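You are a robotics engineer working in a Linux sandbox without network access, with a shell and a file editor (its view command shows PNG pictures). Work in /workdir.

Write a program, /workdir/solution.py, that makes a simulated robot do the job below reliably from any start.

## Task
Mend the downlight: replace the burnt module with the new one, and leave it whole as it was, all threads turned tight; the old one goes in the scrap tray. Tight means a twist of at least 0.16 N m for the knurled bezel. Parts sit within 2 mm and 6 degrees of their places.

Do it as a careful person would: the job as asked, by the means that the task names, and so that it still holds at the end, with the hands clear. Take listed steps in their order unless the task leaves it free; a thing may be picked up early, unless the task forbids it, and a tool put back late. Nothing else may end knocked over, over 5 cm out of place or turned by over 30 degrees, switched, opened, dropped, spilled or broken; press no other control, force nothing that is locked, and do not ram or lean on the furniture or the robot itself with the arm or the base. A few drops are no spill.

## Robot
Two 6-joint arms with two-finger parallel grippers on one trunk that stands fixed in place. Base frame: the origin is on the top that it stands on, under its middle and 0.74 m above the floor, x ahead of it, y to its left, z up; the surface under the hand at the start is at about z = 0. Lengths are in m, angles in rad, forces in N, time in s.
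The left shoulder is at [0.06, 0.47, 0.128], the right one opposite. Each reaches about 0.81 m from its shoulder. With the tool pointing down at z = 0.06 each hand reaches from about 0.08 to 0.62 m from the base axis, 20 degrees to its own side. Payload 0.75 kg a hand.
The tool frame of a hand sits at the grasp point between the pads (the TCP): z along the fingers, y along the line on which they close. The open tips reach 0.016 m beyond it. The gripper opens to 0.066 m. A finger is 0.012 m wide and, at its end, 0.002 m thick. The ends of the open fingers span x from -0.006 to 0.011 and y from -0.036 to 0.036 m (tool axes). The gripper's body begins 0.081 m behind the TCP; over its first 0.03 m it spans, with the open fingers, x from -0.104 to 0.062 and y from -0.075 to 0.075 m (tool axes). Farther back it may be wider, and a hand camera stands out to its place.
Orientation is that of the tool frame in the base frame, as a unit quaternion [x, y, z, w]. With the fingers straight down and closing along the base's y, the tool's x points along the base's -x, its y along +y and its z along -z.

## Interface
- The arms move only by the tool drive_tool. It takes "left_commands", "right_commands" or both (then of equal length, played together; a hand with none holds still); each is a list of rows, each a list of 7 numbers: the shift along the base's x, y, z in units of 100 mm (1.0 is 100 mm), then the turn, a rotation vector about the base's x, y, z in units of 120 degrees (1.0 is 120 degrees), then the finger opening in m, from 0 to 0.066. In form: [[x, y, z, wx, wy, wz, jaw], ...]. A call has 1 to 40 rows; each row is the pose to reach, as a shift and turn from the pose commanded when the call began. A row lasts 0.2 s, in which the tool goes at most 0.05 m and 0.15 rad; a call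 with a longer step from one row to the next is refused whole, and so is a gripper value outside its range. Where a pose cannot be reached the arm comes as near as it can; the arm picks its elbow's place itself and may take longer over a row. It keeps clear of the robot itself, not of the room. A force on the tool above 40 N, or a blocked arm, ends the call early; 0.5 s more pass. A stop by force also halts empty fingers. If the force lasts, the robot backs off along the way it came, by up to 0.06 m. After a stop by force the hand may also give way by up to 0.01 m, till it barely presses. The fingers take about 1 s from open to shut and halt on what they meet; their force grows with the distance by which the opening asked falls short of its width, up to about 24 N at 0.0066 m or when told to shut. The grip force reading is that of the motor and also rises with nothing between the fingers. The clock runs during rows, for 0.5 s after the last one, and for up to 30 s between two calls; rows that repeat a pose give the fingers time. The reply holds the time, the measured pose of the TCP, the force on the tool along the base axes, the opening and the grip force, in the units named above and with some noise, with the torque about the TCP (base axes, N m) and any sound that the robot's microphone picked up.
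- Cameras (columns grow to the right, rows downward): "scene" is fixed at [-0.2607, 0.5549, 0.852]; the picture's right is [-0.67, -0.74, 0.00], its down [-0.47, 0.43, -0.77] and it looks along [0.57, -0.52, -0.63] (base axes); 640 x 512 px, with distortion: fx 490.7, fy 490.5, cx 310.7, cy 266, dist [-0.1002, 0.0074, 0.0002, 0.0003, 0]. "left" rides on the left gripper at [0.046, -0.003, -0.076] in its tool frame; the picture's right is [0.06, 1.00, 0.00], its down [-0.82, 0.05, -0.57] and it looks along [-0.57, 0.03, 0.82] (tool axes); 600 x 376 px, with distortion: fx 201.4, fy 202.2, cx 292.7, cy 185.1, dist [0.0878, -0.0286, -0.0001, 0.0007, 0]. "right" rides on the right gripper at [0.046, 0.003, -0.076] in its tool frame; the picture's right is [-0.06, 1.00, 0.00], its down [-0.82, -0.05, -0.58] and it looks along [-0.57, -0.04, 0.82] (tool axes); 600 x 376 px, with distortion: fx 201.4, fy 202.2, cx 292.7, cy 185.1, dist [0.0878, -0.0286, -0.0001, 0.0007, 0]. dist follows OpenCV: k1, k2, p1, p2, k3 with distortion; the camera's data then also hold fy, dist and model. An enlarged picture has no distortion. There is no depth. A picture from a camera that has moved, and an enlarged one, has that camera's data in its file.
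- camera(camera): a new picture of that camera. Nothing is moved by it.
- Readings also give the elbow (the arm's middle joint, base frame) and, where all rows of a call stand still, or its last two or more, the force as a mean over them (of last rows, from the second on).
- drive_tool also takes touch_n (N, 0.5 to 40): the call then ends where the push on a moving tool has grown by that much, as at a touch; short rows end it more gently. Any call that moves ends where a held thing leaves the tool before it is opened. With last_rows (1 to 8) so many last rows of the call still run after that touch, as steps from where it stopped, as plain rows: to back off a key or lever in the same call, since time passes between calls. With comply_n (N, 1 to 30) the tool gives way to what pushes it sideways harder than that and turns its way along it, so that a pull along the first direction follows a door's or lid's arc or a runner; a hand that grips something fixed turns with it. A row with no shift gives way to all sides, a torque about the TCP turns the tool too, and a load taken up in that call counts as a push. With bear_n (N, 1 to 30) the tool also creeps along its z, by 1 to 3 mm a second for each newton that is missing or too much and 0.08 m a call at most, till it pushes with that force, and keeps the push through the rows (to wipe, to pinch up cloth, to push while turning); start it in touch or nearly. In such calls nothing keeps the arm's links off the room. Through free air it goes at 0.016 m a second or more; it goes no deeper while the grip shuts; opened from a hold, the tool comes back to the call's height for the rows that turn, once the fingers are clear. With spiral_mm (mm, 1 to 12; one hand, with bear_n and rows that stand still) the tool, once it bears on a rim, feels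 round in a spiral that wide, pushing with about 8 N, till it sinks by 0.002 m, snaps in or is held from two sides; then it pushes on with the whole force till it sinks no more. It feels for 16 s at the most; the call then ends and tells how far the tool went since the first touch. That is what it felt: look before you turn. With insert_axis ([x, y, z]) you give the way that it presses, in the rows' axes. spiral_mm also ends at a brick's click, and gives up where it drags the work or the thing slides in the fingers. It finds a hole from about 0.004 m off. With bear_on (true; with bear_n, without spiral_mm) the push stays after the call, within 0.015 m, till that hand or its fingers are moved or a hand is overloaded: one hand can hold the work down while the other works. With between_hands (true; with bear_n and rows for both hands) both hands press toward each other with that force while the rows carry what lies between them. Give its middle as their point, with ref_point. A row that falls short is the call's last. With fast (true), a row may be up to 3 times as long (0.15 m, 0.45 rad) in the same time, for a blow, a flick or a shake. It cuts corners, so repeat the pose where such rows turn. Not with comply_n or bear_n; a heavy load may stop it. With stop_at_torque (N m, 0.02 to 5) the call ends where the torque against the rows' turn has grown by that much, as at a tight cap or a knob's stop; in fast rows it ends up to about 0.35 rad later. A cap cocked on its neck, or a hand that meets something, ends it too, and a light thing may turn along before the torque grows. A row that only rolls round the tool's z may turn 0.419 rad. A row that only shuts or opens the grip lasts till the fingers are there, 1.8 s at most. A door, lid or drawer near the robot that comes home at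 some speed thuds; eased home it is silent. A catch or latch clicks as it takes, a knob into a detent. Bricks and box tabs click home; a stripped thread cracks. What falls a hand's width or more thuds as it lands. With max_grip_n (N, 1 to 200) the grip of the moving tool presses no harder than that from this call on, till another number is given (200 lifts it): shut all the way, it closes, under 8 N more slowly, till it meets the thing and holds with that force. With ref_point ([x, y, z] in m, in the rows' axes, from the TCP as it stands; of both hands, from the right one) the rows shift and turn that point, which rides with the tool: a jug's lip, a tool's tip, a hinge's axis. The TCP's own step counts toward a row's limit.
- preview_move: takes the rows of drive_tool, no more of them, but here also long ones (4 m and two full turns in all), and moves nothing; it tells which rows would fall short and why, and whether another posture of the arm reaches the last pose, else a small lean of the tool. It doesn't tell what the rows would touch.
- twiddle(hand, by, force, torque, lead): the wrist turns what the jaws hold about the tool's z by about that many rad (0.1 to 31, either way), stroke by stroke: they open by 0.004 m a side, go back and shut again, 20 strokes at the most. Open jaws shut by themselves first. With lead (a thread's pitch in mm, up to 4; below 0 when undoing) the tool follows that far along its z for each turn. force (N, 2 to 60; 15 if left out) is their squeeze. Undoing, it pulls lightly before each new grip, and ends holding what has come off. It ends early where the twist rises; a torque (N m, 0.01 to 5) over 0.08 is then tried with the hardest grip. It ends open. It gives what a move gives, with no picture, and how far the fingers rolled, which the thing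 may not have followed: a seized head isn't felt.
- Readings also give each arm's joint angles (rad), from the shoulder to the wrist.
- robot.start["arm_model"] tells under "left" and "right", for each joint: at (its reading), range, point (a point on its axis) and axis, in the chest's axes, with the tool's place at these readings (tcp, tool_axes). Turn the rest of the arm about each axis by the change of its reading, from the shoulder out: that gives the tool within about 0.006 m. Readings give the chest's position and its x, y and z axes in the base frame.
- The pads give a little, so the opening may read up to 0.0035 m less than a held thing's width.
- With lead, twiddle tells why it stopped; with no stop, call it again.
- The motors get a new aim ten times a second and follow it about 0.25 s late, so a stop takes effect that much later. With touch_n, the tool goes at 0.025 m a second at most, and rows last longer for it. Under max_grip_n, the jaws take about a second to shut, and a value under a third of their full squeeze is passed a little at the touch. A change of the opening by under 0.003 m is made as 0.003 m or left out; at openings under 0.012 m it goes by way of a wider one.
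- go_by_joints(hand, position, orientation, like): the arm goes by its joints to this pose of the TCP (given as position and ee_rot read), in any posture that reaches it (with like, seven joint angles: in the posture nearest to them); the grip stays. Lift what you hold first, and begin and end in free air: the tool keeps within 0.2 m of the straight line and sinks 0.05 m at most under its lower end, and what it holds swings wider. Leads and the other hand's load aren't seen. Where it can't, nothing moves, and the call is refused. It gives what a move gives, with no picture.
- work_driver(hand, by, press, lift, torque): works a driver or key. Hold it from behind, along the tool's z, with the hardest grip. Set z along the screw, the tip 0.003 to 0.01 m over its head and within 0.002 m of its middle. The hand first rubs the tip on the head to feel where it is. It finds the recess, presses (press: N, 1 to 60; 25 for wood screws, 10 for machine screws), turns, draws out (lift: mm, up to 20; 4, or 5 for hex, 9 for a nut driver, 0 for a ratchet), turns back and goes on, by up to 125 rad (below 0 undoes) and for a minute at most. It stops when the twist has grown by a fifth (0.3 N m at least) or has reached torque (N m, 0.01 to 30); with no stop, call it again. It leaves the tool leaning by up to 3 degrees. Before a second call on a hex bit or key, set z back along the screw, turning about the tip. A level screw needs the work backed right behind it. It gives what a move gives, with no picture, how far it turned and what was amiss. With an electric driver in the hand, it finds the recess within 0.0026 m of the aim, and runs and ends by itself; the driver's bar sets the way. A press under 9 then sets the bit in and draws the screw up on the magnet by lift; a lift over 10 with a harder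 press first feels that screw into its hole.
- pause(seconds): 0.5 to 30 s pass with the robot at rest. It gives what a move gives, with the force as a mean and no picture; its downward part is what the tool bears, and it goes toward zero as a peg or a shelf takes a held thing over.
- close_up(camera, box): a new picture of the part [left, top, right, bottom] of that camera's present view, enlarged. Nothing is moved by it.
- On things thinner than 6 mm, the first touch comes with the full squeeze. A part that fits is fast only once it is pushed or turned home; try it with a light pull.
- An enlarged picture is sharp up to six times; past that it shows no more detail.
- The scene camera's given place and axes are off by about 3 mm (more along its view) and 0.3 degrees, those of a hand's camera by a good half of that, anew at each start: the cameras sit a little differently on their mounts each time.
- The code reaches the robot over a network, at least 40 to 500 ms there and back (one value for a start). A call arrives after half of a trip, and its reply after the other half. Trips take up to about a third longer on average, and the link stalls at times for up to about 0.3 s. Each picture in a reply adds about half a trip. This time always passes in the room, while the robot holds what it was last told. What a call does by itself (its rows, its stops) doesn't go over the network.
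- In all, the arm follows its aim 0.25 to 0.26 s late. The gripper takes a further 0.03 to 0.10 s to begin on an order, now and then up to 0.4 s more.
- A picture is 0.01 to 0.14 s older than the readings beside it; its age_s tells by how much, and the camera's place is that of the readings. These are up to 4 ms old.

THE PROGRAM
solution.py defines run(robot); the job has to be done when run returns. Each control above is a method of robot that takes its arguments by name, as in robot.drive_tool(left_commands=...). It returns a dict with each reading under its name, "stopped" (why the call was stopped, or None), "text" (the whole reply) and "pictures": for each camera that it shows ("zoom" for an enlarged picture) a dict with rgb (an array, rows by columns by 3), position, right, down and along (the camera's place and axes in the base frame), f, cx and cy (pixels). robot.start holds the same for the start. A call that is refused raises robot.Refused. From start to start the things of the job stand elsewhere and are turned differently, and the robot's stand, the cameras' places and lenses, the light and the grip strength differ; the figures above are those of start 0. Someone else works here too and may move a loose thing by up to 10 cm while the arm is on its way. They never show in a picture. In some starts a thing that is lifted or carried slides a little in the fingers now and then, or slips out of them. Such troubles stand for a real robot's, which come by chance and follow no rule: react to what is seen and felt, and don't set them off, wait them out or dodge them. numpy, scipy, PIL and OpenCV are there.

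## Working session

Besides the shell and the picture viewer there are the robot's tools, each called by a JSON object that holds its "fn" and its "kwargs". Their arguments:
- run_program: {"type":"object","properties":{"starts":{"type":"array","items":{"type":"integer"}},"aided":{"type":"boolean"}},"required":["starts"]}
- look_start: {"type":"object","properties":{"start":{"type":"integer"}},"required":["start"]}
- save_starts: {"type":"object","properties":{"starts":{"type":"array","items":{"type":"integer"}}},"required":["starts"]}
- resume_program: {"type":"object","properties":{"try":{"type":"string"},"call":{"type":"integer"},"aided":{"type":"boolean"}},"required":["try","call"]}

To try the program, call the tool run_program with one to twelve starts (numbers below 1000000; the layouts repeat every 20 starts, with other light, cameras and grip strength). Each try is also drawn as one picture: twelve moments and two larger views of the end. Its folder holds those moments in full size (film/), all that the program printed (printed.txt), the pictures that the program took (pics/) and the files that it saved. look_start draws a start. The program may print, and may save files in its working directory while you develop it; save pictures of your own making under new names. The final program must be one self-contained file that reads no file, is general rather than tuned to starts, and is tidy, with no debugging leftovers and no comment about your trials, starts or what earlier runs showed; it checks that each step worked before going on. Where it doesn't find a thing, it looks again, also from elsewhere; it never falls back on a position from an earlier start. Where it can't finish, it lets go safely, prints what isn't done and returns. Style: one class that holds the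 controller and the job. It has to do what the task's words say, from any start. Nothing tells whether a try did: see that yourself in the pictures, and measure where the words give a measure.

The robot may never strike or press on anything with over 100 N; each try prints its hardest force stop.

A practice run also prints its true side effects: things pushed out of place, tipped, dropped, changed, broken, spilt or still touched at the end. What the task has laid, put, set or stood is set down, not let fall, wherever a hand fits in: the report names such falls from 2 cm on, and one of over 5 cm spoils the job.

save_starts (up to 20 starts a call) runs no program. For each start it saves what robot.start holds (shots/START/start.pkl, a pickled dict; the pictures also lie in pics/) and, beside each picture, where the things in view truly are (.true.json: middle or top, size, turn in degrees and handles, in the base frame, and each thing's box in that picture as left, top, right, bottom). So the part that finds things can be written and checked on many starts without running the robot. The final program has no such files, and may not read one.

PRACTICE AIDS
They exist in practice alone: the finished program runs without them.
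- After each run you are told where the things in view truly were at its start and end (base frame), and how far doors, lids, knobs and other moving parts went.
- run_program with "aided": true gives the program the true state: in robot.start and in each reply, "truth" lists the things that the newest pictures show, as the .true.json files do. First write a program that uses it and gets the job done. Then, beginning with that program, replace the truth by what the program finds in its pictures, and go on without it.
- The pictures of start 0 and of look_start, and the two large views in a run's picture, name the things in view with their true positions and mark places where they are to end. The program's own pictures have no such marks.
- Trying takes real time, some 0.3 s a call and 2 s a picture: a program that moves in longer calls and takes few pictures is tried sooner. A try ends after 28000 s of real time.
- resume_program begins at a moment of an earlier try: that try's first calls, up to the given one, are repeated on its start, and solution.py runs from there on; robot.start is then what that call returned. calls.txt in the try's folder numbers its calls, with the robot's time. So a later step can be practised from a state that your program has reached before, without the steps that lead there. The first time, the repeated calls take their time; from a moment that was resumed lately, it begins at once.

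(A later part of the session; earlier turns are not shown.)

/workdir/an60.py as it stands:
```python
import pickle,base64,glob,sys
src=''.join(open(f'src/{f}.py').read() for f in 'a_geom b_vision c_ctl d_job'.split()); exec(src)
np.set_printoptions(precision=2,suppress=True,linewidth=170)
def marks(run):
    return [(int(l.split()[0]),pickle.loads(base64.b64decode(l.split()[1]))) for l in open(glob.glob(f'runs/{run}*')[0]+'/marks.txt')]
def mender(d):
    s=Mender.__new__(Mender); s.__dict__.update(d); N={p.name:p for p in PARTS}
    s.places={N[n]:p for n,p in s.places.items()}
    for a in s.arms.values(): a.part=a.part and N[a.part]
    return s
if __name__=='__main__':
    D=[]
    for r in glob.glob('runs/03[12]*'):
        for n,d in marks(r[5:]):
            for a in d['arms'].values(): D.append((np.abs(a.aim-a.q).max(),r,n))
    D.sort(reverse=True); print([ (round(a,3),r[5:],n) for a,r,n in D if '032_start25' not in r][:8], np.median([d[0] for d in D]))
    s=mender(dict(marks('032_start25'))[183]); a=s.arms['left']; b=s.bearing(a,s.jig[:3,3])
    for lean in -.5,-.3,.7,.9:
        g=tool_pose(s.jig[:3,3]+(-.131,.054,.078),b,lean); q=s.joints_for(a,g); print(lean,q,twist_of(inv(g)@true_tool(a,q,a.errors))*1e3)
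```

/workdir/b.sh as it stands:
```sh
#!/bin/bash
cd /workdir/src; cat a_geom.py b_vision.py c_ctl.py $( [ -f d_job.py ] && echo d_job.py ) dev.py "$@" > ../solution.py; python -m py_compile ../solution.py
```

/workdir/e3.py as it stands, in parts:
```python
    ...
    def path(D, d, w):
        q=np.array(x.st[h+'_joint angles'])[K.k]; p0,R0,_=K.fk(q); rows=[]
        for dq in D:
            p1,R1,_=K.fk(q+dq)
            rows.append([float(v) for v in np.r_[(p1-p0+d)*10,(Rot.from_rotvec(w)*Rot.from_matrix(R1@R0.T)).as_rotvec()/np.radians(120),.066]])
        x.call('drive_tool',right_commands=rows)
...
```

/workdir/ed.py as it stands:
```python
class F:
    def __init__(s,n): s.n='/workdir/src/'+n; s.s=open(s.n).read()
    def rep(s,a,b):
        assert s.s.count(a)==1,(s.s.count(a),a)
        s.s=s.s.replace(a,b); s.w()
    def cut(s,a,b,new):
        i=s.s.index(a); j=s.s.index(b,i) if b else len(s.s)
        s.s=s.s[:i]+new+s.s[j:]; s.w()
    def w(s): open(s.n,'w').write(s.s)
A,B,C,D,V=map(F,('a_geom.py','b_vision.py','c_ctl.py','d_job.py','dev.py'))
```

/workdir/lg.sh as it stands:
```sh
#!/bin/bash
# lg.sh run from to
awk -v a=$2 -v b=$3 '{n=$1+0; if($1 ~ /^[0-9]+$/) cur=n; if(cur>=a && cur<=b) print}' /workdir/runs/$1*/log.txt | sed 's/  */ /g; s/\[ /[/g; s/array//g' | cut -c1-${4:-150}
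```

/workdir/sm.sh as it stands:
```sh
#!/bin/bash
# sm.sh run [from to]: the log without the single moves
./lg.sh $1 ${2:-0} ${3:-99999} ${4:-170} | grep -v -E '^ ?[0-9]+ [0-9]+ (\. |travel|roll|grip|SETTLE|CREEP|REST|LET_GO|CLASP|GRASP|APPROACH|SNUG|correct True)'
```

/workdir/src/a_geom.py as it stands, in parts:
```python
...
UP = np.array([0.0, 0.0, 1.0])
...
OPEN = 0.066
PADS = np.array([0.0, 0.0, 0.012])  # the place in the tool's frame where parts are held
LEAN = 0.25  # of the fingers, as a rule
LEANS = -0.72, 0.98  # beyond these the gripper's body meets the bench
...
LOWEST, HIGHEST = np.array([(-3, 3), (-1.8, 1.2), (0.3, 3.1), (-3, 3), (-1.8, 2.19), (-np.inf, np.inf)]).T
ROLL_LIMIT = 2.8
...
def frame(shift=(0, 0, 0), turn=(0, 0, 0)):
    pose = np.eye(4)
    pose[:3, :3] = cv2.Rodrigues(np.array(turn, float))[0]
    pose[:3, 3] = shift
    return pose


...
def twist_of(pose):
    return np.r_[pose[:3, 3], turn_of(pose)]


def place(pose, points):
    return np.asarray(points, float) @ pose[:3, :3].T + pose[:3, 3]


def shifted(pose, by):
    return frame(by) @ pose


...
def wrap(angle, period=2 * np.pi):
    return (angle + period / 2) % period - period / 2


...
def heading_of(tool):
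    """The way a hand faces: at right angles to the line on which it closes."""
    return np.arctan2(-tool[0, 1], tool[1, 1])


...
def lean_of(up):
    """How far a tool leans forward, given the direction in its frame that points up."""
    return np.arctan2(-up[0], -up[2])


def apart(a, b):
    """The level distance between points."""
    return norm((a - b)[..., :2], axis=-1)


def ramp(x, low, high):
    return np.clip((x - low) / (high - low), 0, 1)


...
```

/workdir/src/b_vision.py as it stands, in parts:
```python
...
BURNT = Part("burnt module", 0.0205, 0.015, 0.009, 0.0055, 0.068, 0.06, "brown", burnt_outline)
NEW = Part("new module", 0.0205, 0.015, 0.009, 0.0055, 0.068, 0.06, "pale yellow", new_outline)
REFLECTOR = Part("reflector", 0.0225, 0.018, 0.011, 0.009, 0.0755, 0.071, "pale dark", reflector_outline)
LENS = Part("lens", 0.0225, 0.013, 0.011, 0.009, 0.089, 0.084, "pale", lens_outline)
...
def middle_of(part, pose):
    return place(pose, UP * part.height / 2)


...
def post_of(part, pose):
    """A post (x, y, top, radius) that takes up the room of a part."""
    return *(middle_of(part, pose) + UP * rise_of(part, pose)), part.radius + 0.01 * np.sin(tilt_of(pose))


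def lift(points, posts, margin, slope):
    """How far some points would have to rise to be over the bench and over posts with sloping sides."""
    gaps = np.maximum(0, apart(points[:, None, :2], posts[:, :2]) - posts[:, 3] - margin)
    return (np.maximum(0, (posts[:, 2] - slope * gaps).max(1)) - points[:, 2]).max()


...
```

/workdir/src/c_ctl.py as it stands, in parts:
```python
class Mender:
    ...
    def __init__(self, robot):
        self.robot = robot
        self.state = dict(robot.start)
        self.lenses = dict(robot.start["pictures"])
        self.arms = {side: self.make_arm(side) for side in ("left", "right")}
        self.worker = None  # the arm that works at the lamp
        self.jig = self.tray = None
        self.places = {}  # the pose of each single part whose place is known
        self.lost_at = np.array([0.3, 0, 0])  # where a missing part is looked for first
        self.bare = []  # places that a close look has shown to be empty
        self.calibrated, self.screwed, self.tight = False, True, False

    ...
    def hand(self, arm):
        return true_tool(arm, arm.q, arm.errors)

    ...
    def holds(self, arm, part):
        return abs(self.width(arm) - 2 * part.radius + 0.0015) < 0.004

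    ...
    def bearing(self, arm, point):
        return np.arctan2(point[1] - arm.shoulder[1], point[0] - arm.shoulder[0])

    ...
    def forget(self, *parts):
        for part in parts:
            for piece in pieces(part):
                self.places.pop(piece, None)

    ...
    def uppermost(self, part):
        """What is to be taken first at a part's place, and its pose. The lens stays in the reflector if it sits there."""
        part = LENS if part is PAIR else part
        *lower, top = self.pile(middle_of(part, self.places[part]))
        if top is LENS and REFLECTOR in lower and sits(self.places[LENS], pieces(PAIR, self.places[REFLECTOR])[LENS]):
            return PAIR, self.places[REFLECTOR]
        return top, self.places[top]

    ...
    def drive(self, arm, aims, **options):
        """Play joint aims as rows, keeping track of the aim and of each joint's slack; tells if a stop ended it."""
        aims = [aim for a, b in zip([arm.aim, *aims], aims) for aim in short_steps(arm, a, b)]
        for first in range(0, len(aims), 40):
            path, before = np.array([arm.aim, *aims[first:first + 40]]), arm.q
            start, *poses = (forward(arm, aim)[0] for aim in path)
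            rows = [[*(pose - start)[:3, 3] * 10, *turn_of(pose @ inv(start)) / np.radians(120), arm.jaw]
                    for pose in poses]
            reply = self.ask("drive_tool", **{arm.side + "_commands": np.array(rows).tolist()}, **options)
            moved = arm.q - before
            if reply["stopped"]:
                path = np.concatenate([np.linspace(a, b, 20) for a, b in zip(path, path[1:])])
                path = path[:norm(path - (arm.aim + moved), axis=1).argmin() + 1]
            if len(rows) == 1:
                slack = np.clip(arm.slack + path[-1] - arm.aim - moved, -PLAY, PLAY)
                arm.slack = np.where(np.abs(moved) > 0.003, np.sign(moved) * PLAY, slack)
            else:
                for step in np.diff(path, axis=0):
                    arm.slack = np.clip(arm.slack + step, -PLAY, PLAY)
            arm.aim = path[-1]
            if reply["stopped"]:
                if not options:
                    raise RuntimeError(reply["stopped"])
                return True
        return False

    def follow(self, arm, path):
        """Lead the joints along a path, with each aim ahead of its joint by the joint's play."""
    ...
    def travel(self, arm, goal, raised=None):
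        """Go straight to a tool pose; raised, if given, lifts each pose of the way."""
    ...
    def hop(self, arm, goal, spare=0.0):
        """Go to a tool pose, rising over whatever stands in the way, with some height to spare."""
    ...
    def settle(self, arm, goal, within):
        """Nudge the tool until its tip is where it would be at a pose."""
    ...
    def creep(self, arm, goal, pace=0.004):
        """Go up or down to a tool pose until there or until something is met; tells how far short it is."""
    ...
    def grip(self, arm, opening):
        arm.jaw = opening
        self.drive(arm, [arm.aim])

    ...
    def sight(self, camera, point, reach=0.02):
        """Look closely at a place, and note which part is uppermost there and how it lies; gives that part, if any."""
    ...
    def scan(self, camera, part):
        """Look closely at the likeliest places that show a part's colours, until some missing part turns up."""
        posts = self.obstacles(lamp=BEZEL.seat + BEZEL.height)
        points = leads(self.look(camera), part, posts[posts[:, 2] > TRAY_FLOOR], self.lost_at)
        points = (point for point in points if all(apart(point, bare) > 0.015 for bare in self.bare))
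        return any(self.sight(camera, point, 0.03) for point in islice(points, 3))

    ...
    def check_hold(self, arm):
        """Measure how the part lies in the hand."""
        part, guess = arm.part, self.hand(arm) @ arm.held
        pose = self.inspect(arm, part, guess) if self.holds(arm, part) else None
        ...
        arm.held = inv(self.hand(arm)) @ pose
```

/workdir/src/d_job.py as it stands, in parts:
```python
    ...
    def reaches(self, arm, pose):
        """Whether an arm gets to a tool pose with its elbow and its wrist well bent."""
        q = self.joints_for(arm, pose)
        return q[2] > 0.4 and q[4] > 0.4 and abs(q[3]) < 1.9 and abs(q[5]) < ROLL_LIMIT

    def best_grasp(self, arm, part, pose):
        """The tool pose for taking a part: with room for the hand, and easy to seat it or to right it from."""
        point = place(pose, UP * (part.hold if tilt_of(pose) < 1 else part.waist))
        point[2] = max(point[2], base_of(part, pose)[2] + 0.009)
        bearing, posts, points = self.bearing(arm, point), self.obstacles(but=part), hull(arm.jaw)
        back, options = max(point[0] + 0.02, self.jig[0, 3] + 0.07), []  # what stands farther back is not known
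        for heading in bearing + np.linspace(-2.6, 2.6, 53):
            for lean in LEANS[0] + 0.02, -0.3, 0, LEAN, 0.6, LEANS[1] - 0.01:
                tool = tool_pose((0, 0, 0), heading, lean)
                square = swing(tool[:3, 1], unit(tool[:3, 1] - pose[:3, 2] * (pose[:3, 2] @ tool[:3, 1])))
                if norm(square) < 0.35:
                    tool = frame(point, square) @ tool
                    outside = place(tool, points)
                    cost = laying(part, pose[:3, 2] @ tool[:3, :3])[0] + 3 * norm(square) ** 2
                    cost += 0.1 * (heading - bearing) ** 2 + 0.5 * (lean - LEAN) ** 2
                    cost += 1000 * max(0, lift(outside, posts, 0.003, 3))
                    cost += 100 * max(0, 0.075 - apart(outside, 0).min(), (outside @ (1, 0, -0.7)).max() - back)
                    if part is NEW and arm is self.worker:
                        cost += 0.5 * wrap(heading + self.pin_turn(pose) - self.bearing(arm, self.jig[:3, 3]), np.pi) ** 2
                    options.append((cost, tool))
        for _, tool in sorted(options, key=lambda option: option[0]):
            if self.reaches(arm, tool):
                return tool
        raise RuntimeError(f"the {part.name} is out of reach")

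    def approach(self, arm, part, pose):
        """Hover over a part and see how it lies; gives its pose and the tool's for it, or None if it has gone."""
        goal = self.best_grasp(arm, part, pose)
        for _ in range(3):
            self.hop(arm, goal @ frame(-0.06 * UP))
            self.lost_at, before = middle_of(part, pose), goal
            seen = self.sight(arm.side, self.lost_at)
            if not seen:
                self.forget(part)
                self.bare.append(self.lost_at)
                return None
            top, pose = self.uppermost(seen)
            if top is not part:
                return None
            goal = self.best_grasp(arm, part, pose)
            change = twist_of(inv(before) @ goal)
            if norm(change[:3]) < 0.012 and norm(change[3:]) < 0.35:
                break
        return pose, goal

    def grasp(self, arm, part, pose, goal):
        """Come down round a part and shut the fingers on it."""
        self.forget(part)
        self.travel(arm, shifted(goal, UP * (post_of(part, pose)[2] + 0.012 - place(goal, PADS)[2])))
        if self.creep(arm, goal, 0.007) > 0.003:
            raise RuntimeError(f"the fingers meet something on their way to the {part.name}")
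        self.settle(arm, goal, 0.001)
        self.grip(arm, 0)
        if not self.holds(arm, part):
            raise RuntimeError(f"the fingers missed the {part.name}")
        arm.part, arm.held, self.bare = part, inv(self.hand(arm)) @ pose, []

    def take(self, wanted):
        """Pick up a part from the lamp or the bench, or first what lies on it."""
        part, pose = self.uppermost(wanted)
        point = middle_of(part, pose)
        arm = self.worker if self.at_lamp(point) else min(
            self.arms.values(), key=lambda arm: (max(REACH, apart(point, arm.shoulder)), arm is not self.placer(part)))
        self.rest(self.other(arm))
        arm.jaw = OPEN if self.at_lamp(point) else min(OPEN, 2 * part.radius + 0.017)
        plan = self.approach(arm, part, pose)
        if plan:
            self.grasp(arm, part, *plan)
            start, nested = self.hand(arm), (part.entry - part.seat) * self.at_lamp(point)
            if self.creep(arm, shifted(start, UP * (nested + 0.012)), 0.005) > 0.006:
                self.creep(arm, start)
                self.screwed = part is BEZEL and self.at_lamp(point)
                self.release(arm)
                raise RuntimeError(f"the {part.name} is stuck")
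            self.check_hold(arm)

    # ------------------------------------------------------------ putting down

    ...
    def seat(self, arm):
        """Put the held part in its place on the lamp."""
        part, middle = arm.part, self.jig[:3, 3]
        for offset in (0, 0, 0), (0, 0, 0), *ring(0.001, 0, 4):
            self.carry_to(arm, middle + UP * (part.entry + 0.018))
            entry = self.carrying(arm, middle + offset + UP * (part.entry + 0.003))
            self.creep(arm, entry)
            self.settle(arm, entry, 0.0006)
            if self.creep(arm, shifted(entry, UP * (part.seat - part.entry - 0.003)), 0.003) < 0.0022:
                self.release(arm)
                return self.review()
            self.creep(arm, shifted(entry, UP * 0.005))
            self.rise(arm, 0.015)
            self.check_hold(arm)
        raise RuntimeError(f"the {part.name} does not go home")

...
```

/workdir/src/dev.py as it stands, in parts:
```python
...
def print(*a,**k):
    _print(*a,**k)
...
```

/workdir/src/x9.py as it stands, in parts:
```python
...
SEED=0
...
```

```bash
cd /workdir && ./lg.sh 030_start54 312 328 170; ./lg.sh 032_start59 410 424 170
```

```text
312 386 travel err [-1.5 2.5 -3.2] l [-1.8 3.2 122.3] tilt [7.7 -11.9] q6 -0.03 F [0.2, -0.2, -2.3] M [-0.01, -0.03, 0.05] w 0.0659
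312 386 REVIEW
312 386 REST right
313 387 travel err [0.7 0.5 2.9] l [0.7 0.4 132.9] tilt [8. -12.2] q6 -0.03 F [-3.0, 4.1, -1.4] M [-0.08, -0.02, 0.01] w 0.0659
314 387 sight left [370. 0. 0.] ['new ', 'refl', 'lens', 'refl', 'beze'] share 0.84 score 123 bezel at [-0.23 0.29 53.31] tilt 0.2 yaw 0.0
314 387 ==== step {'burn': [362, 282, 13, 0], 'new ': [369, 0, 68, 0], 'refl': [370, -1, 80, 0], 'lens': [370, -1, 91, 0], 'beze': [370, 0, 79, 0]}
314 387 TIGHTEN
314 387 CLASP left 0.0533946469213599 -2.8
315 395 travel err [-1.2 1.7 -1.7] l [-1.2 1.6 118.7] tilt [-0.1 -0. ] q6 -0.02 F [-4.3, 6.2, -0.8] M [-0.02, -0.04, 0.06] w 0.0659
316 397 roll -2.78 l [-3.1 -0. 112.9] tilt [-0.9 -0.1] q6 -2.78 F [-2.1, 4.0, -2.0] M [-0.05, -0.04, -0.04] w 0.0659
317 398 travel err [0.7 -0.1 -3. ] l [0.7 -0.1 107.4] tilt [-0. -0.] q6 -2.82 F [3.3, -6.6, 1.6] M [0.05, 0.08, -0.02] w 0.0659
317 398 CREEP left 0.007
318 399 . -7.0 l [0.6 0.1 103.9] tilt [-0.1 0.1] q6 -2.82 F [4.3, -6.4, 1.8] M [0.0, 0.06, -0.09] w 0.0659
319 400 . -7.0 l [0.9 -0.1 103.6] tilt [0. 0.1] q6 -2.83 F [2.0, -2.6, 0.1] M [0.0, 0.05, -0.06] w 0.0659
320 401 . -7.0 l [1.5 -1.2 101.6] tilt [0.3 -0.1] q6 -2.83 F [2.6, -4.9, 0.9] M [0.06, 0.02, -0.03] w 0.0659
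321 402 . -7.0 l [2. -1.7 98.1] tilt [0.2 -0.2] q6 -2.83 F [3.8, -4.1, 1.3] M [0.06, 0.04, -0.07] w 0.0659
321 402 SETTLE left 0.001
322 403 . -10.6 l [1.5 -1.2 89.7] tilt [0. 0.1] q6 -2.83 F [4.5, -6.3, 0.1] M [0.06, 0.06, -0.04] w 0.0659
323 403 . -5.6 l [0.8 -0.2 83.8] tilt [-0.1 0.3] q6 -2.83 F [4.9, -6.8, 0.5] M [0.02, 0.04, -0.02] w 0.0659
324 404 . -2.0 l [0.8 -0.4 81.1] tilt [-0.1 0.3] q6 -2.83 F [5.7, -7.4, 1.0] M [0.02, 0.03, -0.01] w 0.0659
325 406 grip l [-0.7 -0.4 81.1] tilt [0.1 0.3] q6 -2.83 F [3.5, -4.8, 0.3] M [-0.1, 0.0, -0.04] w 0.0552
326 414 roll 5.60 l [-0.5 -0.7 80.4] tilt [0.5 0.5] q6 2.75 F [4.5, -5.4, -0.5] M [-0.13, 0.02, 0.08] w 0.0552
327 415 grip l [-1.5 -0.1 80.5] tilt [0.2 0.4] q6 2.76 F [0.0, -2.2, -1.0] M [-0.04, 0.0, 0.07] w 0.0659
328 418 roll -2.76 l [-0.3 0.2 88. ] tilt [0.7 0.5] q6 0.01 F [-0.9, 1.5, -0.5] M [-0.05, -0.01, -0.05] w 0.0659
410 522 travel err [-0.8 -0. -10.7] r [-0.9 -0.3 97. ] tilt [-0.7 -1.2] q6 -2.78 F [1.0, 0.9, 1.3] M [-0.02, -0.03, 0.04] w 0.0659
410 522 CREEP right 0.007
411 522 . -7.0 r [1. -0.1 90.4] tilt [-0.6 -0.7] q6 -2.78 F [0.9, 1.2, 1.7] M [-0.02, -0.02, 0.02] w 0.0659
412 523 . -7.0 r [0.2 -1. 82.2] tilt [-0.7 -0.7] q6 -2.77 F [2.4, 3.4, 0.1] M [-0.05, -0.06, 0.06] w 0.0659
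413 524 . -4.5 r [0.6 -0.1 78.1] tilt [-0.3 -0.5] q6 -2.77 F [2.0, 2.8, 0.2] M [-0.04, 0.0, 0.05] w 0.0659
413 524 SETTLE right 0.001
414 526 grip r [0.2 -0.3 76.6] tilt [-0.1 -0.4] q6 -2.77 F [4.5, 4.5, 1.8] M [-0.11, 0.05, -0.01] w 0.0558
415 534 roll 5.60 r [0.1 0.3 76. ] tilt [1.2 -0.4] q6 2.84 F [1.7, 1.2, -1.8] M [0.05, -0.09, 0.12] w 0.0554
416 535 grip r [-1.3 -1. 75.8] tilt [0.8 -0.9] q6 2.84 F [0.4, -0.1, -1.0] M [-0.01, -0.05, 0.05] w 0.0655
417 538 roll -2.84 r [-3.4 2.2 72.8] tilt [0.8 1.5] q6 -0.00 F [1.3, 2.8, -1.3] M [0.02, -0.07, -0.01] w 0.0655
418 538 inspect bezel at [-0.04 0.01 49.44] tilt 0.3 yaw -179.8 d [-0.04 0.01 -0.13] 0.3
418 538 CLASP right 0.04956950772223387 -2.8
419 540 roll -2.79 r [-1.1 -1.4 83.5] tilt [-0.2 -0.1] q6 -2.79 F [-2.2, -3.9, -0.7] M [0.07, 0.01, -0.03] w 0.0655
419 540 SETTLE right 0.001
420 541 . -4.2 r [1.4 2.7 77.4] tilt [0.7 0.4] q6 -2.79 F [0.9, -0.2, 1.5] M [-0.02, 0.05, 0.05] w 0.0655
421 542 . -0.0 r [-0.8 1. 77.1] tilt [0.1 0. ] q6 -2.79 F [-3.8, -3.2, -0.9] M [0.03, -0.05, 0.08] w 0.0655
422 543 . -0.0 r [-0.6 -0.9 76.7] tilt [-0. -0.5] q6 -2.78 F [-1.7, -1.9, 0.9] M [-0.01, -0.02, 0.04] w 0.0655
423 544 . -0.0 r [1.3 0.2 76.6] tilt [-0.1 -0.2] q6 -2.79 F [-2.4, -3.8, -0.6] M [0.02, -0.02, 0.02] w 0.0655
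424 544 . -0.0 r [0.9 0.3 75.1] tilt [-0.2 -0.3] q6 -2.78 F [2.0, 2.8, 0.9] M [-0.04, 0.02, 0.0] w 0.0655
```

```bash
cd /workdir && python - <<'E'
from ed import *
C.rep('''            arm.aim = path[-1]
            if reply["stopped"]:
                if not options:
                    raise RuntimeError(reply["stopped"])
                return True
        return False
''','''            arm.aim = path[-1]
            if (reply["stopped"] and not options) or np.abs(arm.aim - arm.q).max() > 0.2:
                arm.aim, arm.slack = arm.q, np.zeros(6)
                raise RuntimeError(reply["stopped"] or f"the {arm.side} arm does not get where it is sent")
            if reply["stopped"]:
                return True
        return False
''')
C.rep('''        self.bare = []  # places that a close look has shown to be empty
''','''        self.tried = []  # tool poses of the grasps tried since the last one that held
        self.bare = []  # places where a hand has looked for a part in vain since then
''')
C.rep('''if all(apart(point, bare) > 0.015 for bare in self.bare))''','''if sum(apart(point, bare) < 0.03 for bare in self.bare) < 2)''')
D.rep('''        return q[2] > 0.4 and q[4] > 0.4 and abs(q[3]) < 1.9 and abs(q[5]) < ROLL_LIMIT
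''','''        within = (LOWEST + 0.1 < q).all() and (q < HIGHEST - 0.1).all()
        return within and q[4] > 0.4 and abs(q[3]) < 1.9 and abs(q[5]) < ROLL_LIMIT
''')
D.rep('''        """The tool pose for taking a part: with room for the hand, and easy to seat it or to right it from."""
''','''        """The tool pose for taking a part.

        It leaves room for the hand and its view, differs from those tried, and is easy to seat or right the part from."""
''')
D.rep('''        back, options = max(''','''        sightline = np.linspace(PADS, arm.mount[:3, 3] - HOVER * UP, 8)[1:]
        back, options = max(''')
D.rep('''                    cost += 1000 * max(0, lift(outside, posts, 0.003, 3))
''','''                    cost += 1000 * max(0, lift(outside, posts, 0.003, 3))
                    cost += 100 * max(0, lift(place(tool, sightline), posts, 0.015, 10))
                    cost += 4 * sum(likeness(tool, tried) for tried in self.tried)
''')
D.cut('''        goal = self.best_grasp(arm, part, pose)
        for _ in range(3):''','''    def take(self, wanted):''','''        goal = self.best_grasp(arm, part, pose)
        for _ in range(3):
            self.hop(arm, goal @ frame(-HOVER * UP))
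            self.lost_at, before = middle_of(part, pose), goal
            seen = self.sight(arm.side, self.lost_at)
            if not seen:
                self.forget(part)
                self.tried.append(goal)
                self.bare.append(self.lost_at)
                return None
            top, pose = self.uppermost(seen)
            if top is not part:
                return None
            goal = self.best_grasp(arm, part, pose)
            if likeness(before, goal) > 0.75:
                break
        return pose, goal

    def grasp(self, arm, part, pose, goal):
        """Come down round a part and shut the fingers on it, with their tips just clear of what it lies on."""
        self.forget(part)
        self.tried.append(goal)
        self.travel(arm, shifted(goal, UP * (post_of(part, pose)[2] + 0.012 - place(goal, PADS)[2])))
        short = self.creep(arm, goal, 0.007)
        if short > 0.004:
            raise RuntimeError(f"the fingers meet something on their way to the {part.name}")
        if short > 0.001:
            goal = shifted(goal, UP * (short + 0.0015))
            self.creep(arm, goal)
        self.settle(arm, goal, 0.001)
        self.grip(arm, 0)
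        if not self.holds(arm, part):
            raise RuntimeError(f"the fingers missed the {part.name}")
        arm.part, arm.held = part, inv(self.hand(arm)) @ pose

''')
D.rep('''                raise RuntimeError(f"the {part.name} is stuck")
            self.check_hold(arm)
''','''                raise RuntimeError(f"the {part.name} is stuck")
            self.check_hold(arm)
            self.tried, self.bare = [], []
''')
D.rep('''            self.creep(arm, entry)
            self.settle(arm, entry, 0.0006)
''','''            if self.creep(arm, entry) > 0.004:
                raise RuntimeError(f"something is in the way of the {part.name}")
            self.settle(arm, entry, 0.0006)
''')
A.rep('''LEAN = 0.25''','''HOVER = 0.06  # how far a hand stands back from a part to look at it
LEAN = 0.25''')
A.rep('''def ramp(x''','''def likeness(a, b):
    """One for equal poses; it fades over a few centimetres or half a radian."""
    return np.exp(-np.square(twist_of(inv(a) @ b) / np.repeat([0.03, 0.6], 3)).sum())


def ramp(x''')
E
cat > an62.py <<'E'
from an60 import *
import time
for run,n,part in ('032_start24',228,NEW),('032_start55',274,REFLECTOR),('032_start22',193,BURNT),('032_start24',194,NEW),('032_start24',108,LENS),('032_start24',137,BURNT):
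    s=mender([d for k,d in marks(run) if k==n][-1]); s.tried=[]
    part,pose=s.uppermost(part); a=s.worker if run!='032_start22' else s.arms['left']; a.jaw=min(OPEN,2*part.radius+.017)
    print(run,n,part.name)
    for k in range(4):
        t=time.time(); g=s.best_grasp(a,part,pose); s.tried.append(g)
        print('  heading',round(wrap(heading_of(g)-s.bearing(a,g[:3,3])),2),'lean',round(lean_of(g[2,:3]),2),round(time.time()-t,2))
E
python an62.py
```

```text
032_start24 228 new module
  heading 0.4 lean -0.3 0.15
  heading -2.6 lean 0.25 0.22
  heading -2.5 lean -0.3 0.29
  heading 0.51 lean 0.6 0.33
032_start55 274 reflector
  heading -1.05 lean 0.97 0.1
  heading 1.89 lean -0.7 0.13
  heading 2.53 lean -0.29 0.16
  heading -0.77 lean 0.6 0.17
032_start22 193 burnt module
  heading -0.61 lean 0.6 0.12
  heading 1.89 lean -0.3 0.19
  heading -1.53 lean 0.97 0.19
  heading 2.6 lean -0.3 0.23
032_start24 194 new module
  heading -0.51 lean 0.25 0.12
  heading 2.11 lean 0.25 0.17
  heading 0.51 lean 0.25 0.19
  heading -1.51 lean 0.25 0.24
032_start24 108 reflector with its lens
  heading -0.0 lean 0.25 0.14
  heading 1.31 lean 0.25 0.2
  heading -1.31 lean 0.25 0.26
  heading -2.5 lean 0.25 0.29
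032_start24 137 burnt module
  heading 0.0 lean 0.25 0.17
  heading -1.31 lean 0.25 0.25
  heading 1.31 lean 0.25 0.26
  heading -2.5 lean 0.25 0.25
```

```bash
cd /workdir && ./b.sh x9.py
```

```text
(no output)
```

{"fn": "run_program", "kwargs": {"starts": [22,24,25,55,27,28,29,31,32,33,34,35]}}

```text
start 22: the program ran to its end; ended at 664 s after 488 calls; force stops 0; side effects: none; picture: runs/033_start22/film.png
truly, at the start (base frame, m): new module middle [0.09, -0.259, 0.008], turned 104.0 degrees; frosted lens middle [0.267, -0.1, 0.091], turned -90.0 degrees; knurled bezel middle [0.267, -0.1, 0.074], turned -90.0 degrees; scrap tray top [0.257, 0.185, 0.004], turned -87.0 degrees; scrap tray middle [0.257, 0.185, 0.018], turned -87.0 degrees; leaflet middle [0.481, -0.191, 0.133], turned -99.0 degrees
truly, at the end (base frame, m): frosted lens middle [0.267, -0.099, 0.091], turned -90.0 degrees; knurled bezel middle [0.267, -0.1, 0.074], turned 112.0 degrees; burnt module middle [0.256, 0.184, 0.012], turned -56.0 degrees; scrap tray top [0.257, 0.184, 0.004], turned -87.0 degrees; scrap tray middle [0.257, 0.184, 0.018], turned -87.0 degrees; screw holder middle [0.167, 0.76, 0.008], turned -90.0 degrees; leaflet middle [0.481, -0.191, 0.133], turned -99.0 degrees
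Trouble: the fingers missed the burnt module.
Trouble: the left arm does not get where it is sent.
FAULT tumble new module [-53.  89.  57.]
Trouble: dropped.
The bezel is down and holds a twist of over 0.25 N m.
The downlight is mended.

start 24: the program ran to its end; ended at 494 s after 401 calls; force stops 0; side effects: none; picture: runs/033_start24/film.png
truly, at the start (base frame, m): new module middle [0.181, -0.297, 0.008], turned -129.0 degrees; frosted lens middle [0.317, -0.05, 0.091], turned -90.0 degrees; knurled bezel middle [0.317, -0.05, 0.074], turned -90.0 degrees; scrap tray top [0.307, 0.235, 0.004], turned -87.0 degrees; leaflet middle [0.499, -0.163, 0.133], turned -81.0 degrees; scrap tray middle [0.307, 0.235, 0.018], turned -87.0 degrees
truly, at the end (base frame, m): frosted lens middle [0.317, -0.05, 0.091], turned -92.0 degrees; knurled bezel middle [0.317, -0.05, 0.075], turned 110.0 degrees; burnt module middle [0.307, 0.234, 0.012], turned -44.0 degrees; scrap tray top [0.307, 0.235, 0.004], turned -87.0 degrees; scrap tray middle [0.307, 0.235, 0.018], turned -87.0 degrees; leaflet middle [0.499, -0.163, 0.133], turned -81.0 degrees
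FAULT tumble bezel [-86. -22.  80.]
Trouble: dropped.
FAULT tumble new module [-102.   13.   71.]
Trouble: dropped.
The bezel is down and holds a twist of over 0.25 N m.
The downlight is mended.

start 25: the program ran to its end; ended at 591 s after 480 calls; force stops 0; side effects: none; picture: runs/033_start25/film.png
truly, at the start (base frame, m): new module middle [0.289, -0.261, 0.008], turned -173.0 degrees; frosted lens middle [0.317, -0.1, 0.091], turned -90.0 degrees; knurled bezel middle [0.317, -0.1, 0.074], turned -90.0 degrees; scrap tray top [0.307, 0.185, 0.004], turned -87.0 degrees; scrap tray middle [0.307, 0.185, 0.018], turned -87.0 degrees; leaflet middle [0.565, -0.047, 0.133], turned -89.0 degrees
truly, at the end (base frame, m): new module middle [0.317, -0.1, 0.067], turned -90.0 degrees; frosted lens middle [0.318, -0.099, 0.09], turned -89.0 degrees; knurled bezel middle [0.317, -0.1, 0.075], turned 113.0 degrees; burnt module middle [0.305, 0.184, 0.012], turned -12.0 degrees; scrap tray top [0.307, 0.185, 0.004], turned -87.0 degrees; screw holder middle [0.217, 0.76, 0.008], turned -90.0 degrees; scrap tray middle [0.307, 0.185, 0.018], turned -87.0 degrees
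FAULT tumble burnt module [-73. -84.  75.]
Trouble: dropped.
FAULT tumble burnt module [-40. 129.  58.]
Trouble: dropped.
Trouble: stopped in row 1 (right hand): the held thing left the tool; the commanded pose is now the measured one.
The bezel is down and holds a twist of over 0.25 N m.
The downlight is mended.

start 55: the program ran to its end; ended at 1435 s after 1071 calls; force stops 0; side effects: wr cup on the floor; picture: runs/033_start55/film.png
truly, at the start (base frame, m): new module middle [0.2, -0.187, 0.008], turned 24.0 degrees; frosted lens middle [0.317, 0.0, 0.091], turned -90.0 degrees; knurled bezel middle [0.317, 0.0, 0.074], turned -90.0 degrees; scrap tray top [0.307, 0.285, 0.004], turned -87.0 degrees; leaflet middle [0.56, -0.106, 0.133], turned -85.0 degrees; scrap tray middle [0.307, 0.285, 0.018], turned -87.0 degrees
truly, at the end (base frame, m): new module middle [0.317, 0.0, 0.068], turned 90.0 degrees; frosted lens middle [0.131, 0.202, 0.023], turned -76.0 degrees; knurled bezel middle [0.419, 0.133, 0.029], turned -43.0 degrees; scrap tray middle [0.307, 0.285, 0.018], turned -87.0 degrees
FAULT edge bezel [ 21.  32. 142.]
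Trouble: dropped.
FAULT edge reflector with its lens [-26.  16.  97.]
Trouble: dropped.
Trouble: the reflector is nowhere to be seen.
Trouble: the lens is not in the hand as it should be.
Trouble: the reflector is nowhere to be seen.
Trouble: the reflector is nowhere to be seen.
Trouble: the reflector is nowhere to be seen.
Trouble: the reflector is nowhere to be seen.
Trouble: the reflector is nowhere to be seen.
Trouble: the reflector is nowhere to be seen.
Trouble: the reflector is nowhere to be seen.
Trouble: the reflector is nowhere to be seen.
Trouble: the reflector is nowhere to be seen.
Not done: the reflector is not fitted; the lens is not fitted; the bezel is not fitted; the bezel is not tightened on the mended lamp.

start 27: the program ran to its end; ended at 598 s after 452 calls; force stops 0; side effects: none; picture: runs/033_start27/film.png
truly, at the start (base frame, m): new module middle [0.389, -0.279, 0.008], turned -111.0 degrees; frosted lens middle [0.367, -0.15, 0.091], turned -90.0 degrees; knurled bezel middle [0.367, -0.15, 0.074], turned -90.0 degrees; scrap tray top [0.357, 0.135, 0.004], turned -87.0 degrees; leaflet middle [0.575, -0.173, 0.133], turned -85.0 degrees; screw holder middle [0.267, 0.71, 0.008], turned -90.0 degrees; scrap tray middle [0.357, 0.135, 0.018], turned -87.0 degrees
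truly, at the end (base frame, m): round reflector middle [0.366, -0.15, 0.08], turned -91.0 degrees; frosted lens middle [0.366, -0.149, 0.091], turned -90.0 degrees; knurled bezel middle [0.367, -0.15, 0.075], turned 118.0 degrees; burnt module middle [0.358, 0.133, 0.012], turned -135.0 degrees; scrap tray top [0.357, 0.135, 0.004], turned -87.0 degrees; screw holder middle [0.267, 0.71, 0.008], turned -90.0 degrees; scrap tray middle [0.357, 0.135, 0.018], turned -87.0 degrees
FAULT edge burnt module [21. 13. 85.]
Trouble: dropped.
FAULT edge burnt module [ 33.  10. 100.]
Trouble: dropped.
The bezel is down and holds a twist of over 0.26 N m.
The downlight is mended.

start 28: the program ran to its end; ended at 650 s after 529 calls; force stops 0; side effects: none; picture: runs/033_start28/film.png
truly, at the start (base frame, m): new module middle [0.429, -0.338, 0.008], turned 5.0 degrees; frosted lens middle [0.367, -0.1, 0.091], turned -90.0 degrees; knurled bezel middle [0.367, -0.1, 0.074], turned -90.0 degrees; scrap tray top [0.357, 0.185, 0.004], turned -87.0 degrees; scrap tray middle [0.357, 0.185, 0.018], turned -87.0 degrees; leaflet middle [0.576, -0.007, 0.133], turned -81.0 degrees
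truly, at the end (base frame, m): new module middle [0.367, -0.1, 0.068], turned 91.0 degrees; frosted lens middle [0.367, -0.1, 0.091], turned -88.0 degrees; knurled bezel middle [0.367, -0.1, 0.075], turned 108.0 degrees; burnt module middle [0.358, 0.183, 0.012], turned -54.0 degrees; scrap tray top [0.357, 0.185, 0.004], turned -87.0 degrees; screw holder middle [0.267, 0.76, 0.008], turned -90.0 degrees; scrap tray middle [0.357, 0.185, 0.018], turned -87.0 degrees
FAULT tumble burnt module [-64.  47. 100.]
Trouble: dropped.
FAULT edge burnt module [ 1.  7. 88.]
Trouble: dropped.
Trouble: stopped in row 1 (right hand): the held thing left the tool; the commanded pose is now the measured one.
The bezel is down and holds a twist of over 0.26 N m.
The downlight is mended.

start 29: the program ran to its end; ended at 551 s after 439 calls; force stops 0; side effects: none; picture: runs/033_start29/film.png
truly, at the start (base frame, m): new module middle [0.338, -0.245, 0.008], turned -26.0 degrees; frosted lens middle [0.367, -0.05, 0.091], turned -90.0 degrees; knurled bezel middle [0.367, -0.05, 0.074], turned -90.0 degrees; scrap tray top [0.357, 0.235, 0.004], turned -87.0 degrees; scrap tray middle [0.357, 0.235, 0.018], turned -87.0 degrees; leaflet middle [0.582, -0.035, 0.133], turned -80.0 degrees
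truly, at the end (base frame, m): frosted lens middle [0.367, -0.051, 0.091], turned -78.0 degrees; knurled bezel middle [0.367, -0.05, 0.074], turned 108.0 degrees; burnt module middle [0.362, 0.236, 0.012], turned 72.0 degrees; scrap tray top [0.357, 0.235, 0.004], turned -87.0 degrees; scrap tray middle [0.357, 0.235, 0.018], turned -87.0 degrees; screw holder middle [0.267, 0.81, 0.008], turned -90.0 degrees
FAULT tumble reflector with its lens [ -60. -102.   99.]
Trouble: dropped.
FAULT tumble burnt module [-148.  -32.  103.]
Trouble: dropped.
The bezel is down and holds a twist of over 0.27 N m.
The downlight is mended.

start 31: the program ran to its end; ended at 515 s after 419 calls; force stops 0; side effects: none; picture: runs/033_start31/film.png
truly, at the start (base frame, m): new module middle [0.138, -0.063, 0.008], turned 101.0 degrees; frosted lens middle [0.317, 0.0, 0.091], turned -90.0 degrees; knurled bezel middle [0.317, 0.0, 0.074], turned -90.0 degrees; scrap tray top [0.307, 0.285, 0.004], turned -87.0 degrees; scrap tray middle [0.307, 0.285, 0.018], turned -87.0 degrees; leaflet middle [0.517, -0.141, 0.133], turned -84.0 degrees
truly, at the end (base frame, m): round reflector middle [0.316, 0.0, 0.08], turned -88.0 degrees; frosted lens middle [0.316, 0.0, 0.091], turned -88.0 degrees; knurled bezel middle [0.317, 0.0, 0.075], turned 116.0 degrees; burnt module middle [0.305, 0.287, 0.012], turned -66.0 degrees; scrap tray top [0.307, 0.285, 0.004], turned -87.0 degrees; scrap tray middle [0.307, 0.285, 0.018], turned -87.0 degrees
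FAULT tumble new module [-70. 106.  86.]
Trouble: dropped.
FAULT tumble new module [-122.   -4.   52.]
Trouble: dropped.
The bezel is down and holds a twist of over 0.26 N m.
The downlight is mended.

start 32: the program ran to its end; ended at 902 s after 610 calls; force stops 0; side effects: none; picture: runs/033_start32/film.png
truly, at the start (base frame, m): new module middle [0.142, -0.062, 0.008], turned -130.0 degrees; frosted lens middle [0.367, 0.0, 0.091], turned -90.0 degrees; knurled bezel middle [0.367, 0.0, 0.074], turned -90.0 degrees; scrap tray top [0.357, 0.285, 0.004], turned -87.0 degrees; scrap tray middle [0.357, 0.285, 0.018], turned -87.0 degrees; leaflet middle [0.618, 0.061, 0.133], turned -93.0 degrees
truly, at the end (base frame, m): new module middle [0.367, 0.0, 0.068], turned 90.0 degrees; frosted lens middle [0.368, 0.0, 0.091], turned -88.0 degrees; knurled bezel middle [0.367, 0.0, 0.074], turned 107.0 degrees; burnt module middle [0.355, 0.286, 0.012], turned -14.0 degrees; scrap tray top [0.357, 0.285, 0.004], turned -87.0 degrees; scrap tray middle [0.357, 0.285, 0.018], turned -87.0 degrees
FAULT edge burnt module [ -9. -37.  98.]
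Trouble: dropped.
FAULT edge new module [-32.  14.  85.]
Trouble: dropped.
Trouble: the new module is not in the hand as it should be.
The bezel is down and holds a twist of over 0.27 N m.
The downlight is mended.

start 33: the program ran to its end; ended at 814 s after 659 calls; force stops 0; side effects: none; picture: runs/033_start33/film.png
truly, at the start (base frame, m): new module middle [0.404, -0.097, 0.008], turned -46.0 degrees; frosted lens middle [0.367, 0.0, 0.091], turned -90.0 degrees; knurled bezel middle [0.367, 0.0, 0.074], turned -90.0 degrees; scrap tray top [0.357, 0.285, 0.004], turned -87.0 degrees; scrap tray middle [0.357, 0.285, 0.018], turned -87.0 degrees; leaflet middle [0.594, 0.043, 0.133], turned -99.0 degrees
truly, at the end (base frame, m): new module middle [0.367, 0.0, 0.068], turned 90.0 degrees; round reflector middle [0.366, 0.001, 0.08], turned 10.0 degrees; frosted lens middle [0.366, 0.001, 0.091], turned 131.0 degrees; knurled bezel middle [0.367, 0.0, 0.075], turned 124.0 degrees; burnt module middle [0.354, 0.285, 0.012], turned -66.0 degrees; scrap tray top [0.357, 0.285, 0.004], turned -87.0 degrees; scrap tray middle [0.357, 0.285, 0.018], turned -87.0 degrees
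FAULT tumble reflector with its lens [-74.  96.  81.]
Trouble: dropped.
FAULT tumble reflector with its lens [-100.   25.   72.]
Trouble: dropped.
Trouble: the lens is not in the hand as it should be.
Trouble: the lens is not in the hand as it should be.
The bezel is down and holds a twist of over 0.24 N m.
The downlight is mended.

start 34: the program ran to its end; ended at 531 s after 419 calls; force stops 0; side effects: none; picture: runs/033_start34/film.png
truly, at the start (base frame, m): new module middle [0.271, 0.043, 0.008], turned 126.0 degrees; frosted lens middle [0.367, 0.0, 0.091], turned -90.0 degrees; knurled bezel middle [0.367, 0.0, 0.074], turned -90.0 degrees; scrap tray top [0.357, 0.285, 0.004], turned -87.0 degrees; scrap tray middle [0.357, 0.285, 0.018], turned -87.0 degrees; leaflet middle [0.602, -0.004, 0.133], turned -97.0 degrees
truly, at the end (base frame, m): round reflector middle [0.366, 0.001, 0.08], turned -86.0 degrees; frosted lens middle [0.366, 0.0, 0.091], turned -95.0 degrees; knurled bezel middle [0.367, 0.0, 0.075], turned 162.0 degrees; burnt module middle [0.355, 0.278, 0.012], turned -65.0 degrees; scrap tray top [0.354, 0.28, 0.004], turned -87.0 degrees; scrap tray middle [0.354, 0.28, 0.018], turned -87.0 degrees
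FAULT tumble reflector with its lens [-136.    1.   36.]
Trouble: dropped.
FAULT tumble reflector with its lens [ -2. 114.  78.]
Trouble: dropped.
The bezel is down and holds a twist of over 0.24 N m.
The downlight is mended.

start 35: the program ran to its end; ended at 717 s after 575 calls; force stops 0; side effects: none; picture: runs/033_start35/film.png
truly, at the start (base frame, m): new module middle [0.2, -0.187, 0.008], turned 24.0 degrees; frosted lens middle [0.317, 0.0, 0.091], turned -90.0 degrees; knurled bezel middle [0.317, 0.0, 0.074], turned -90.0 degrees; scrap tray top [0.307, 0.285, 0.004], turned -87.0 degrees; scrap tray middle [0.307, 0.285, 0.018], turned -87.0 degrees; leaflet middle [0.56, -0.106, 0.133], turned -85.0 degrees
truly, at the end (base frame, m): round reflector middle [0.317, -0.001, 0.08], turned -87.0 degrees; frosted lens middle [0.317, -0.001, 0.091], turned -90.0 degrees; knurled bezel middle [0.317, 0.0, 0.075], turned -71.0 degrees; burnt module middle [0.307, 0.287, 0.012], turned -64.0 degrees; scrap tray top [0.307, 0.285, 0.004], turned -87.0 degrees; scrap tray middle [0.307, 0.285, 0.018], turned -87.0 degrees
FAULT edge bezel [-32.  13. 141.]
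Trouble: dropped.
FAULT edge reflector with its lens [-6. -4. 96.]
Trouble: dropped.
Trouble: the hand does not get to its place.
Trouble: the left arm does not get where it is sent.
Trouble: the bezel is not in the hand as it should be.
The bezel is down and holds a twist of over 0.25 N m.
The downlight is mended.
```

```bash
cd /workdir; ./sm.sh 033_start55 | awk '/FAULT/{c++} c>=2' | cut -c1-190 | grep -v 'None$' | head -50
```

```text
FAULT edge reflector with its lens [-26. 16. 97.]
259 338 >> ['heard: thud, thud']
Trouble: dropped.
259 338 ==== recover {'beze': [415, 134, 29, 90], 'burn': [303, 282, 11, 0], 'new ': [317, -2, 68, 0]}
266 346 REVIEW
268 347 sight left [317.33 -2.67 0. ] ['new ', 'refl', 'lens', 'refl'] share 0.76 score 127 new module at [-0.14 0.02 59.76] tilt 0.2 yaw -89.6
268 347 ==== step {'beze': [415, 134, 29, 90], 'burn': [303, 282, 11, 0], 'new ': [317, -3, 67, 0]}
268 347 FIND
268 347 scan scene reflector
270 347 sight scene [201.9 76.43 0. ] ['refl', 'lens', 'refl'] share 0.83 score 105 lens at [202.76 75.19 2.41] tilt 179.7 yaw 0.0
270 347 ==== step {'beze': [415, 134, 29, 90], 'burn': [303, 282, 11, 0], 'new ': [317, -3, 67, 0], 'lens': [203, 75, 7, 180]}
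270 347 FIND
270 347 scan scene reflector
274 347 scan left reflector
278 347 scan right reflector
282 347 REVIEW
284 362 sight left [317.33 -2.67 0. ] ['new ', 'refl'] share 0.77 score 128 new module at [-0.05 0.25 59.77] tilt 0.2 yaw -89.5
285 366 scan scene reflector
290 374 scan left reflector
295 379 scan left reflector
300 386 scan left reflector
304 390 scan left reflector
308 397 scan right reflector
313 403 scan right reflector
316 403 sight right [359.55 -88.64 0. ] ['refl'] share 0.58 score 41 reflector at [323.37 -89.72 -8.72] tilt 84.7 yaw 151.5
316 403 ==== step {'beze': [415, 134, 29, 90], 'burn': [303, 282, 11, 0], 'lens': [203, 75, 7, 180], 'new ': [317, -2, 67, 0], 'refl': [323, -90, 23, 85]}
316 403 TAKE reflector
319 412 ==== step {'beze': [415, 134, 29, 90], 'burn': [303, 282, 11, 0], 'lens': [203, 75, 7, 180], 'new ': [317, -2, 67, 0]}
319 412 FIND
319 412 scan scene reflector
323 412 scan left reflector
327 412 scan right reflector
331 412 REVIEW
335 437 sight left [317.33 -2.67 0. ] ['new ', 'refl'] share 0.76 score 125 new module at [-0.34 -0.1 59.8 ] tilt 0.2 yaw -89.5
337 443 scan scene reflector
342 450 scan right reflector
347 456 scan right reflector
352 462 scan right reflector
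357 469 scan right reflector
360 474 scan left reflector
365 480 scan left reflector
370 487 scan left reflector
374 492 scan left reflector
Trouble: the reflector is nowhere to be seen.
377 495 ==== recover {'beze': [415, 134, 29, 90], 'burn': [303, 282, 11, 0], 'lens': [203, 75, 7, 180], 'new ': [317, -3, 67, 0]}
378 497 REVIEW
380 501 sight left [317.33 -2.67 0. ] ['new ', 'refl'] share 0.79 score 133 new module at [-0.31 0.01 59.83] tilt 0.2 yaw -89.6
380 501 ==== step {'beze': [415, 134, 29, 90], 'burn': [303, 282, 11, 0], 'lens': [203, 75, 7, 180], 'new ': [317, -3, 67, 0]}
380 501 FIND
380 501 scan scene reflector
```

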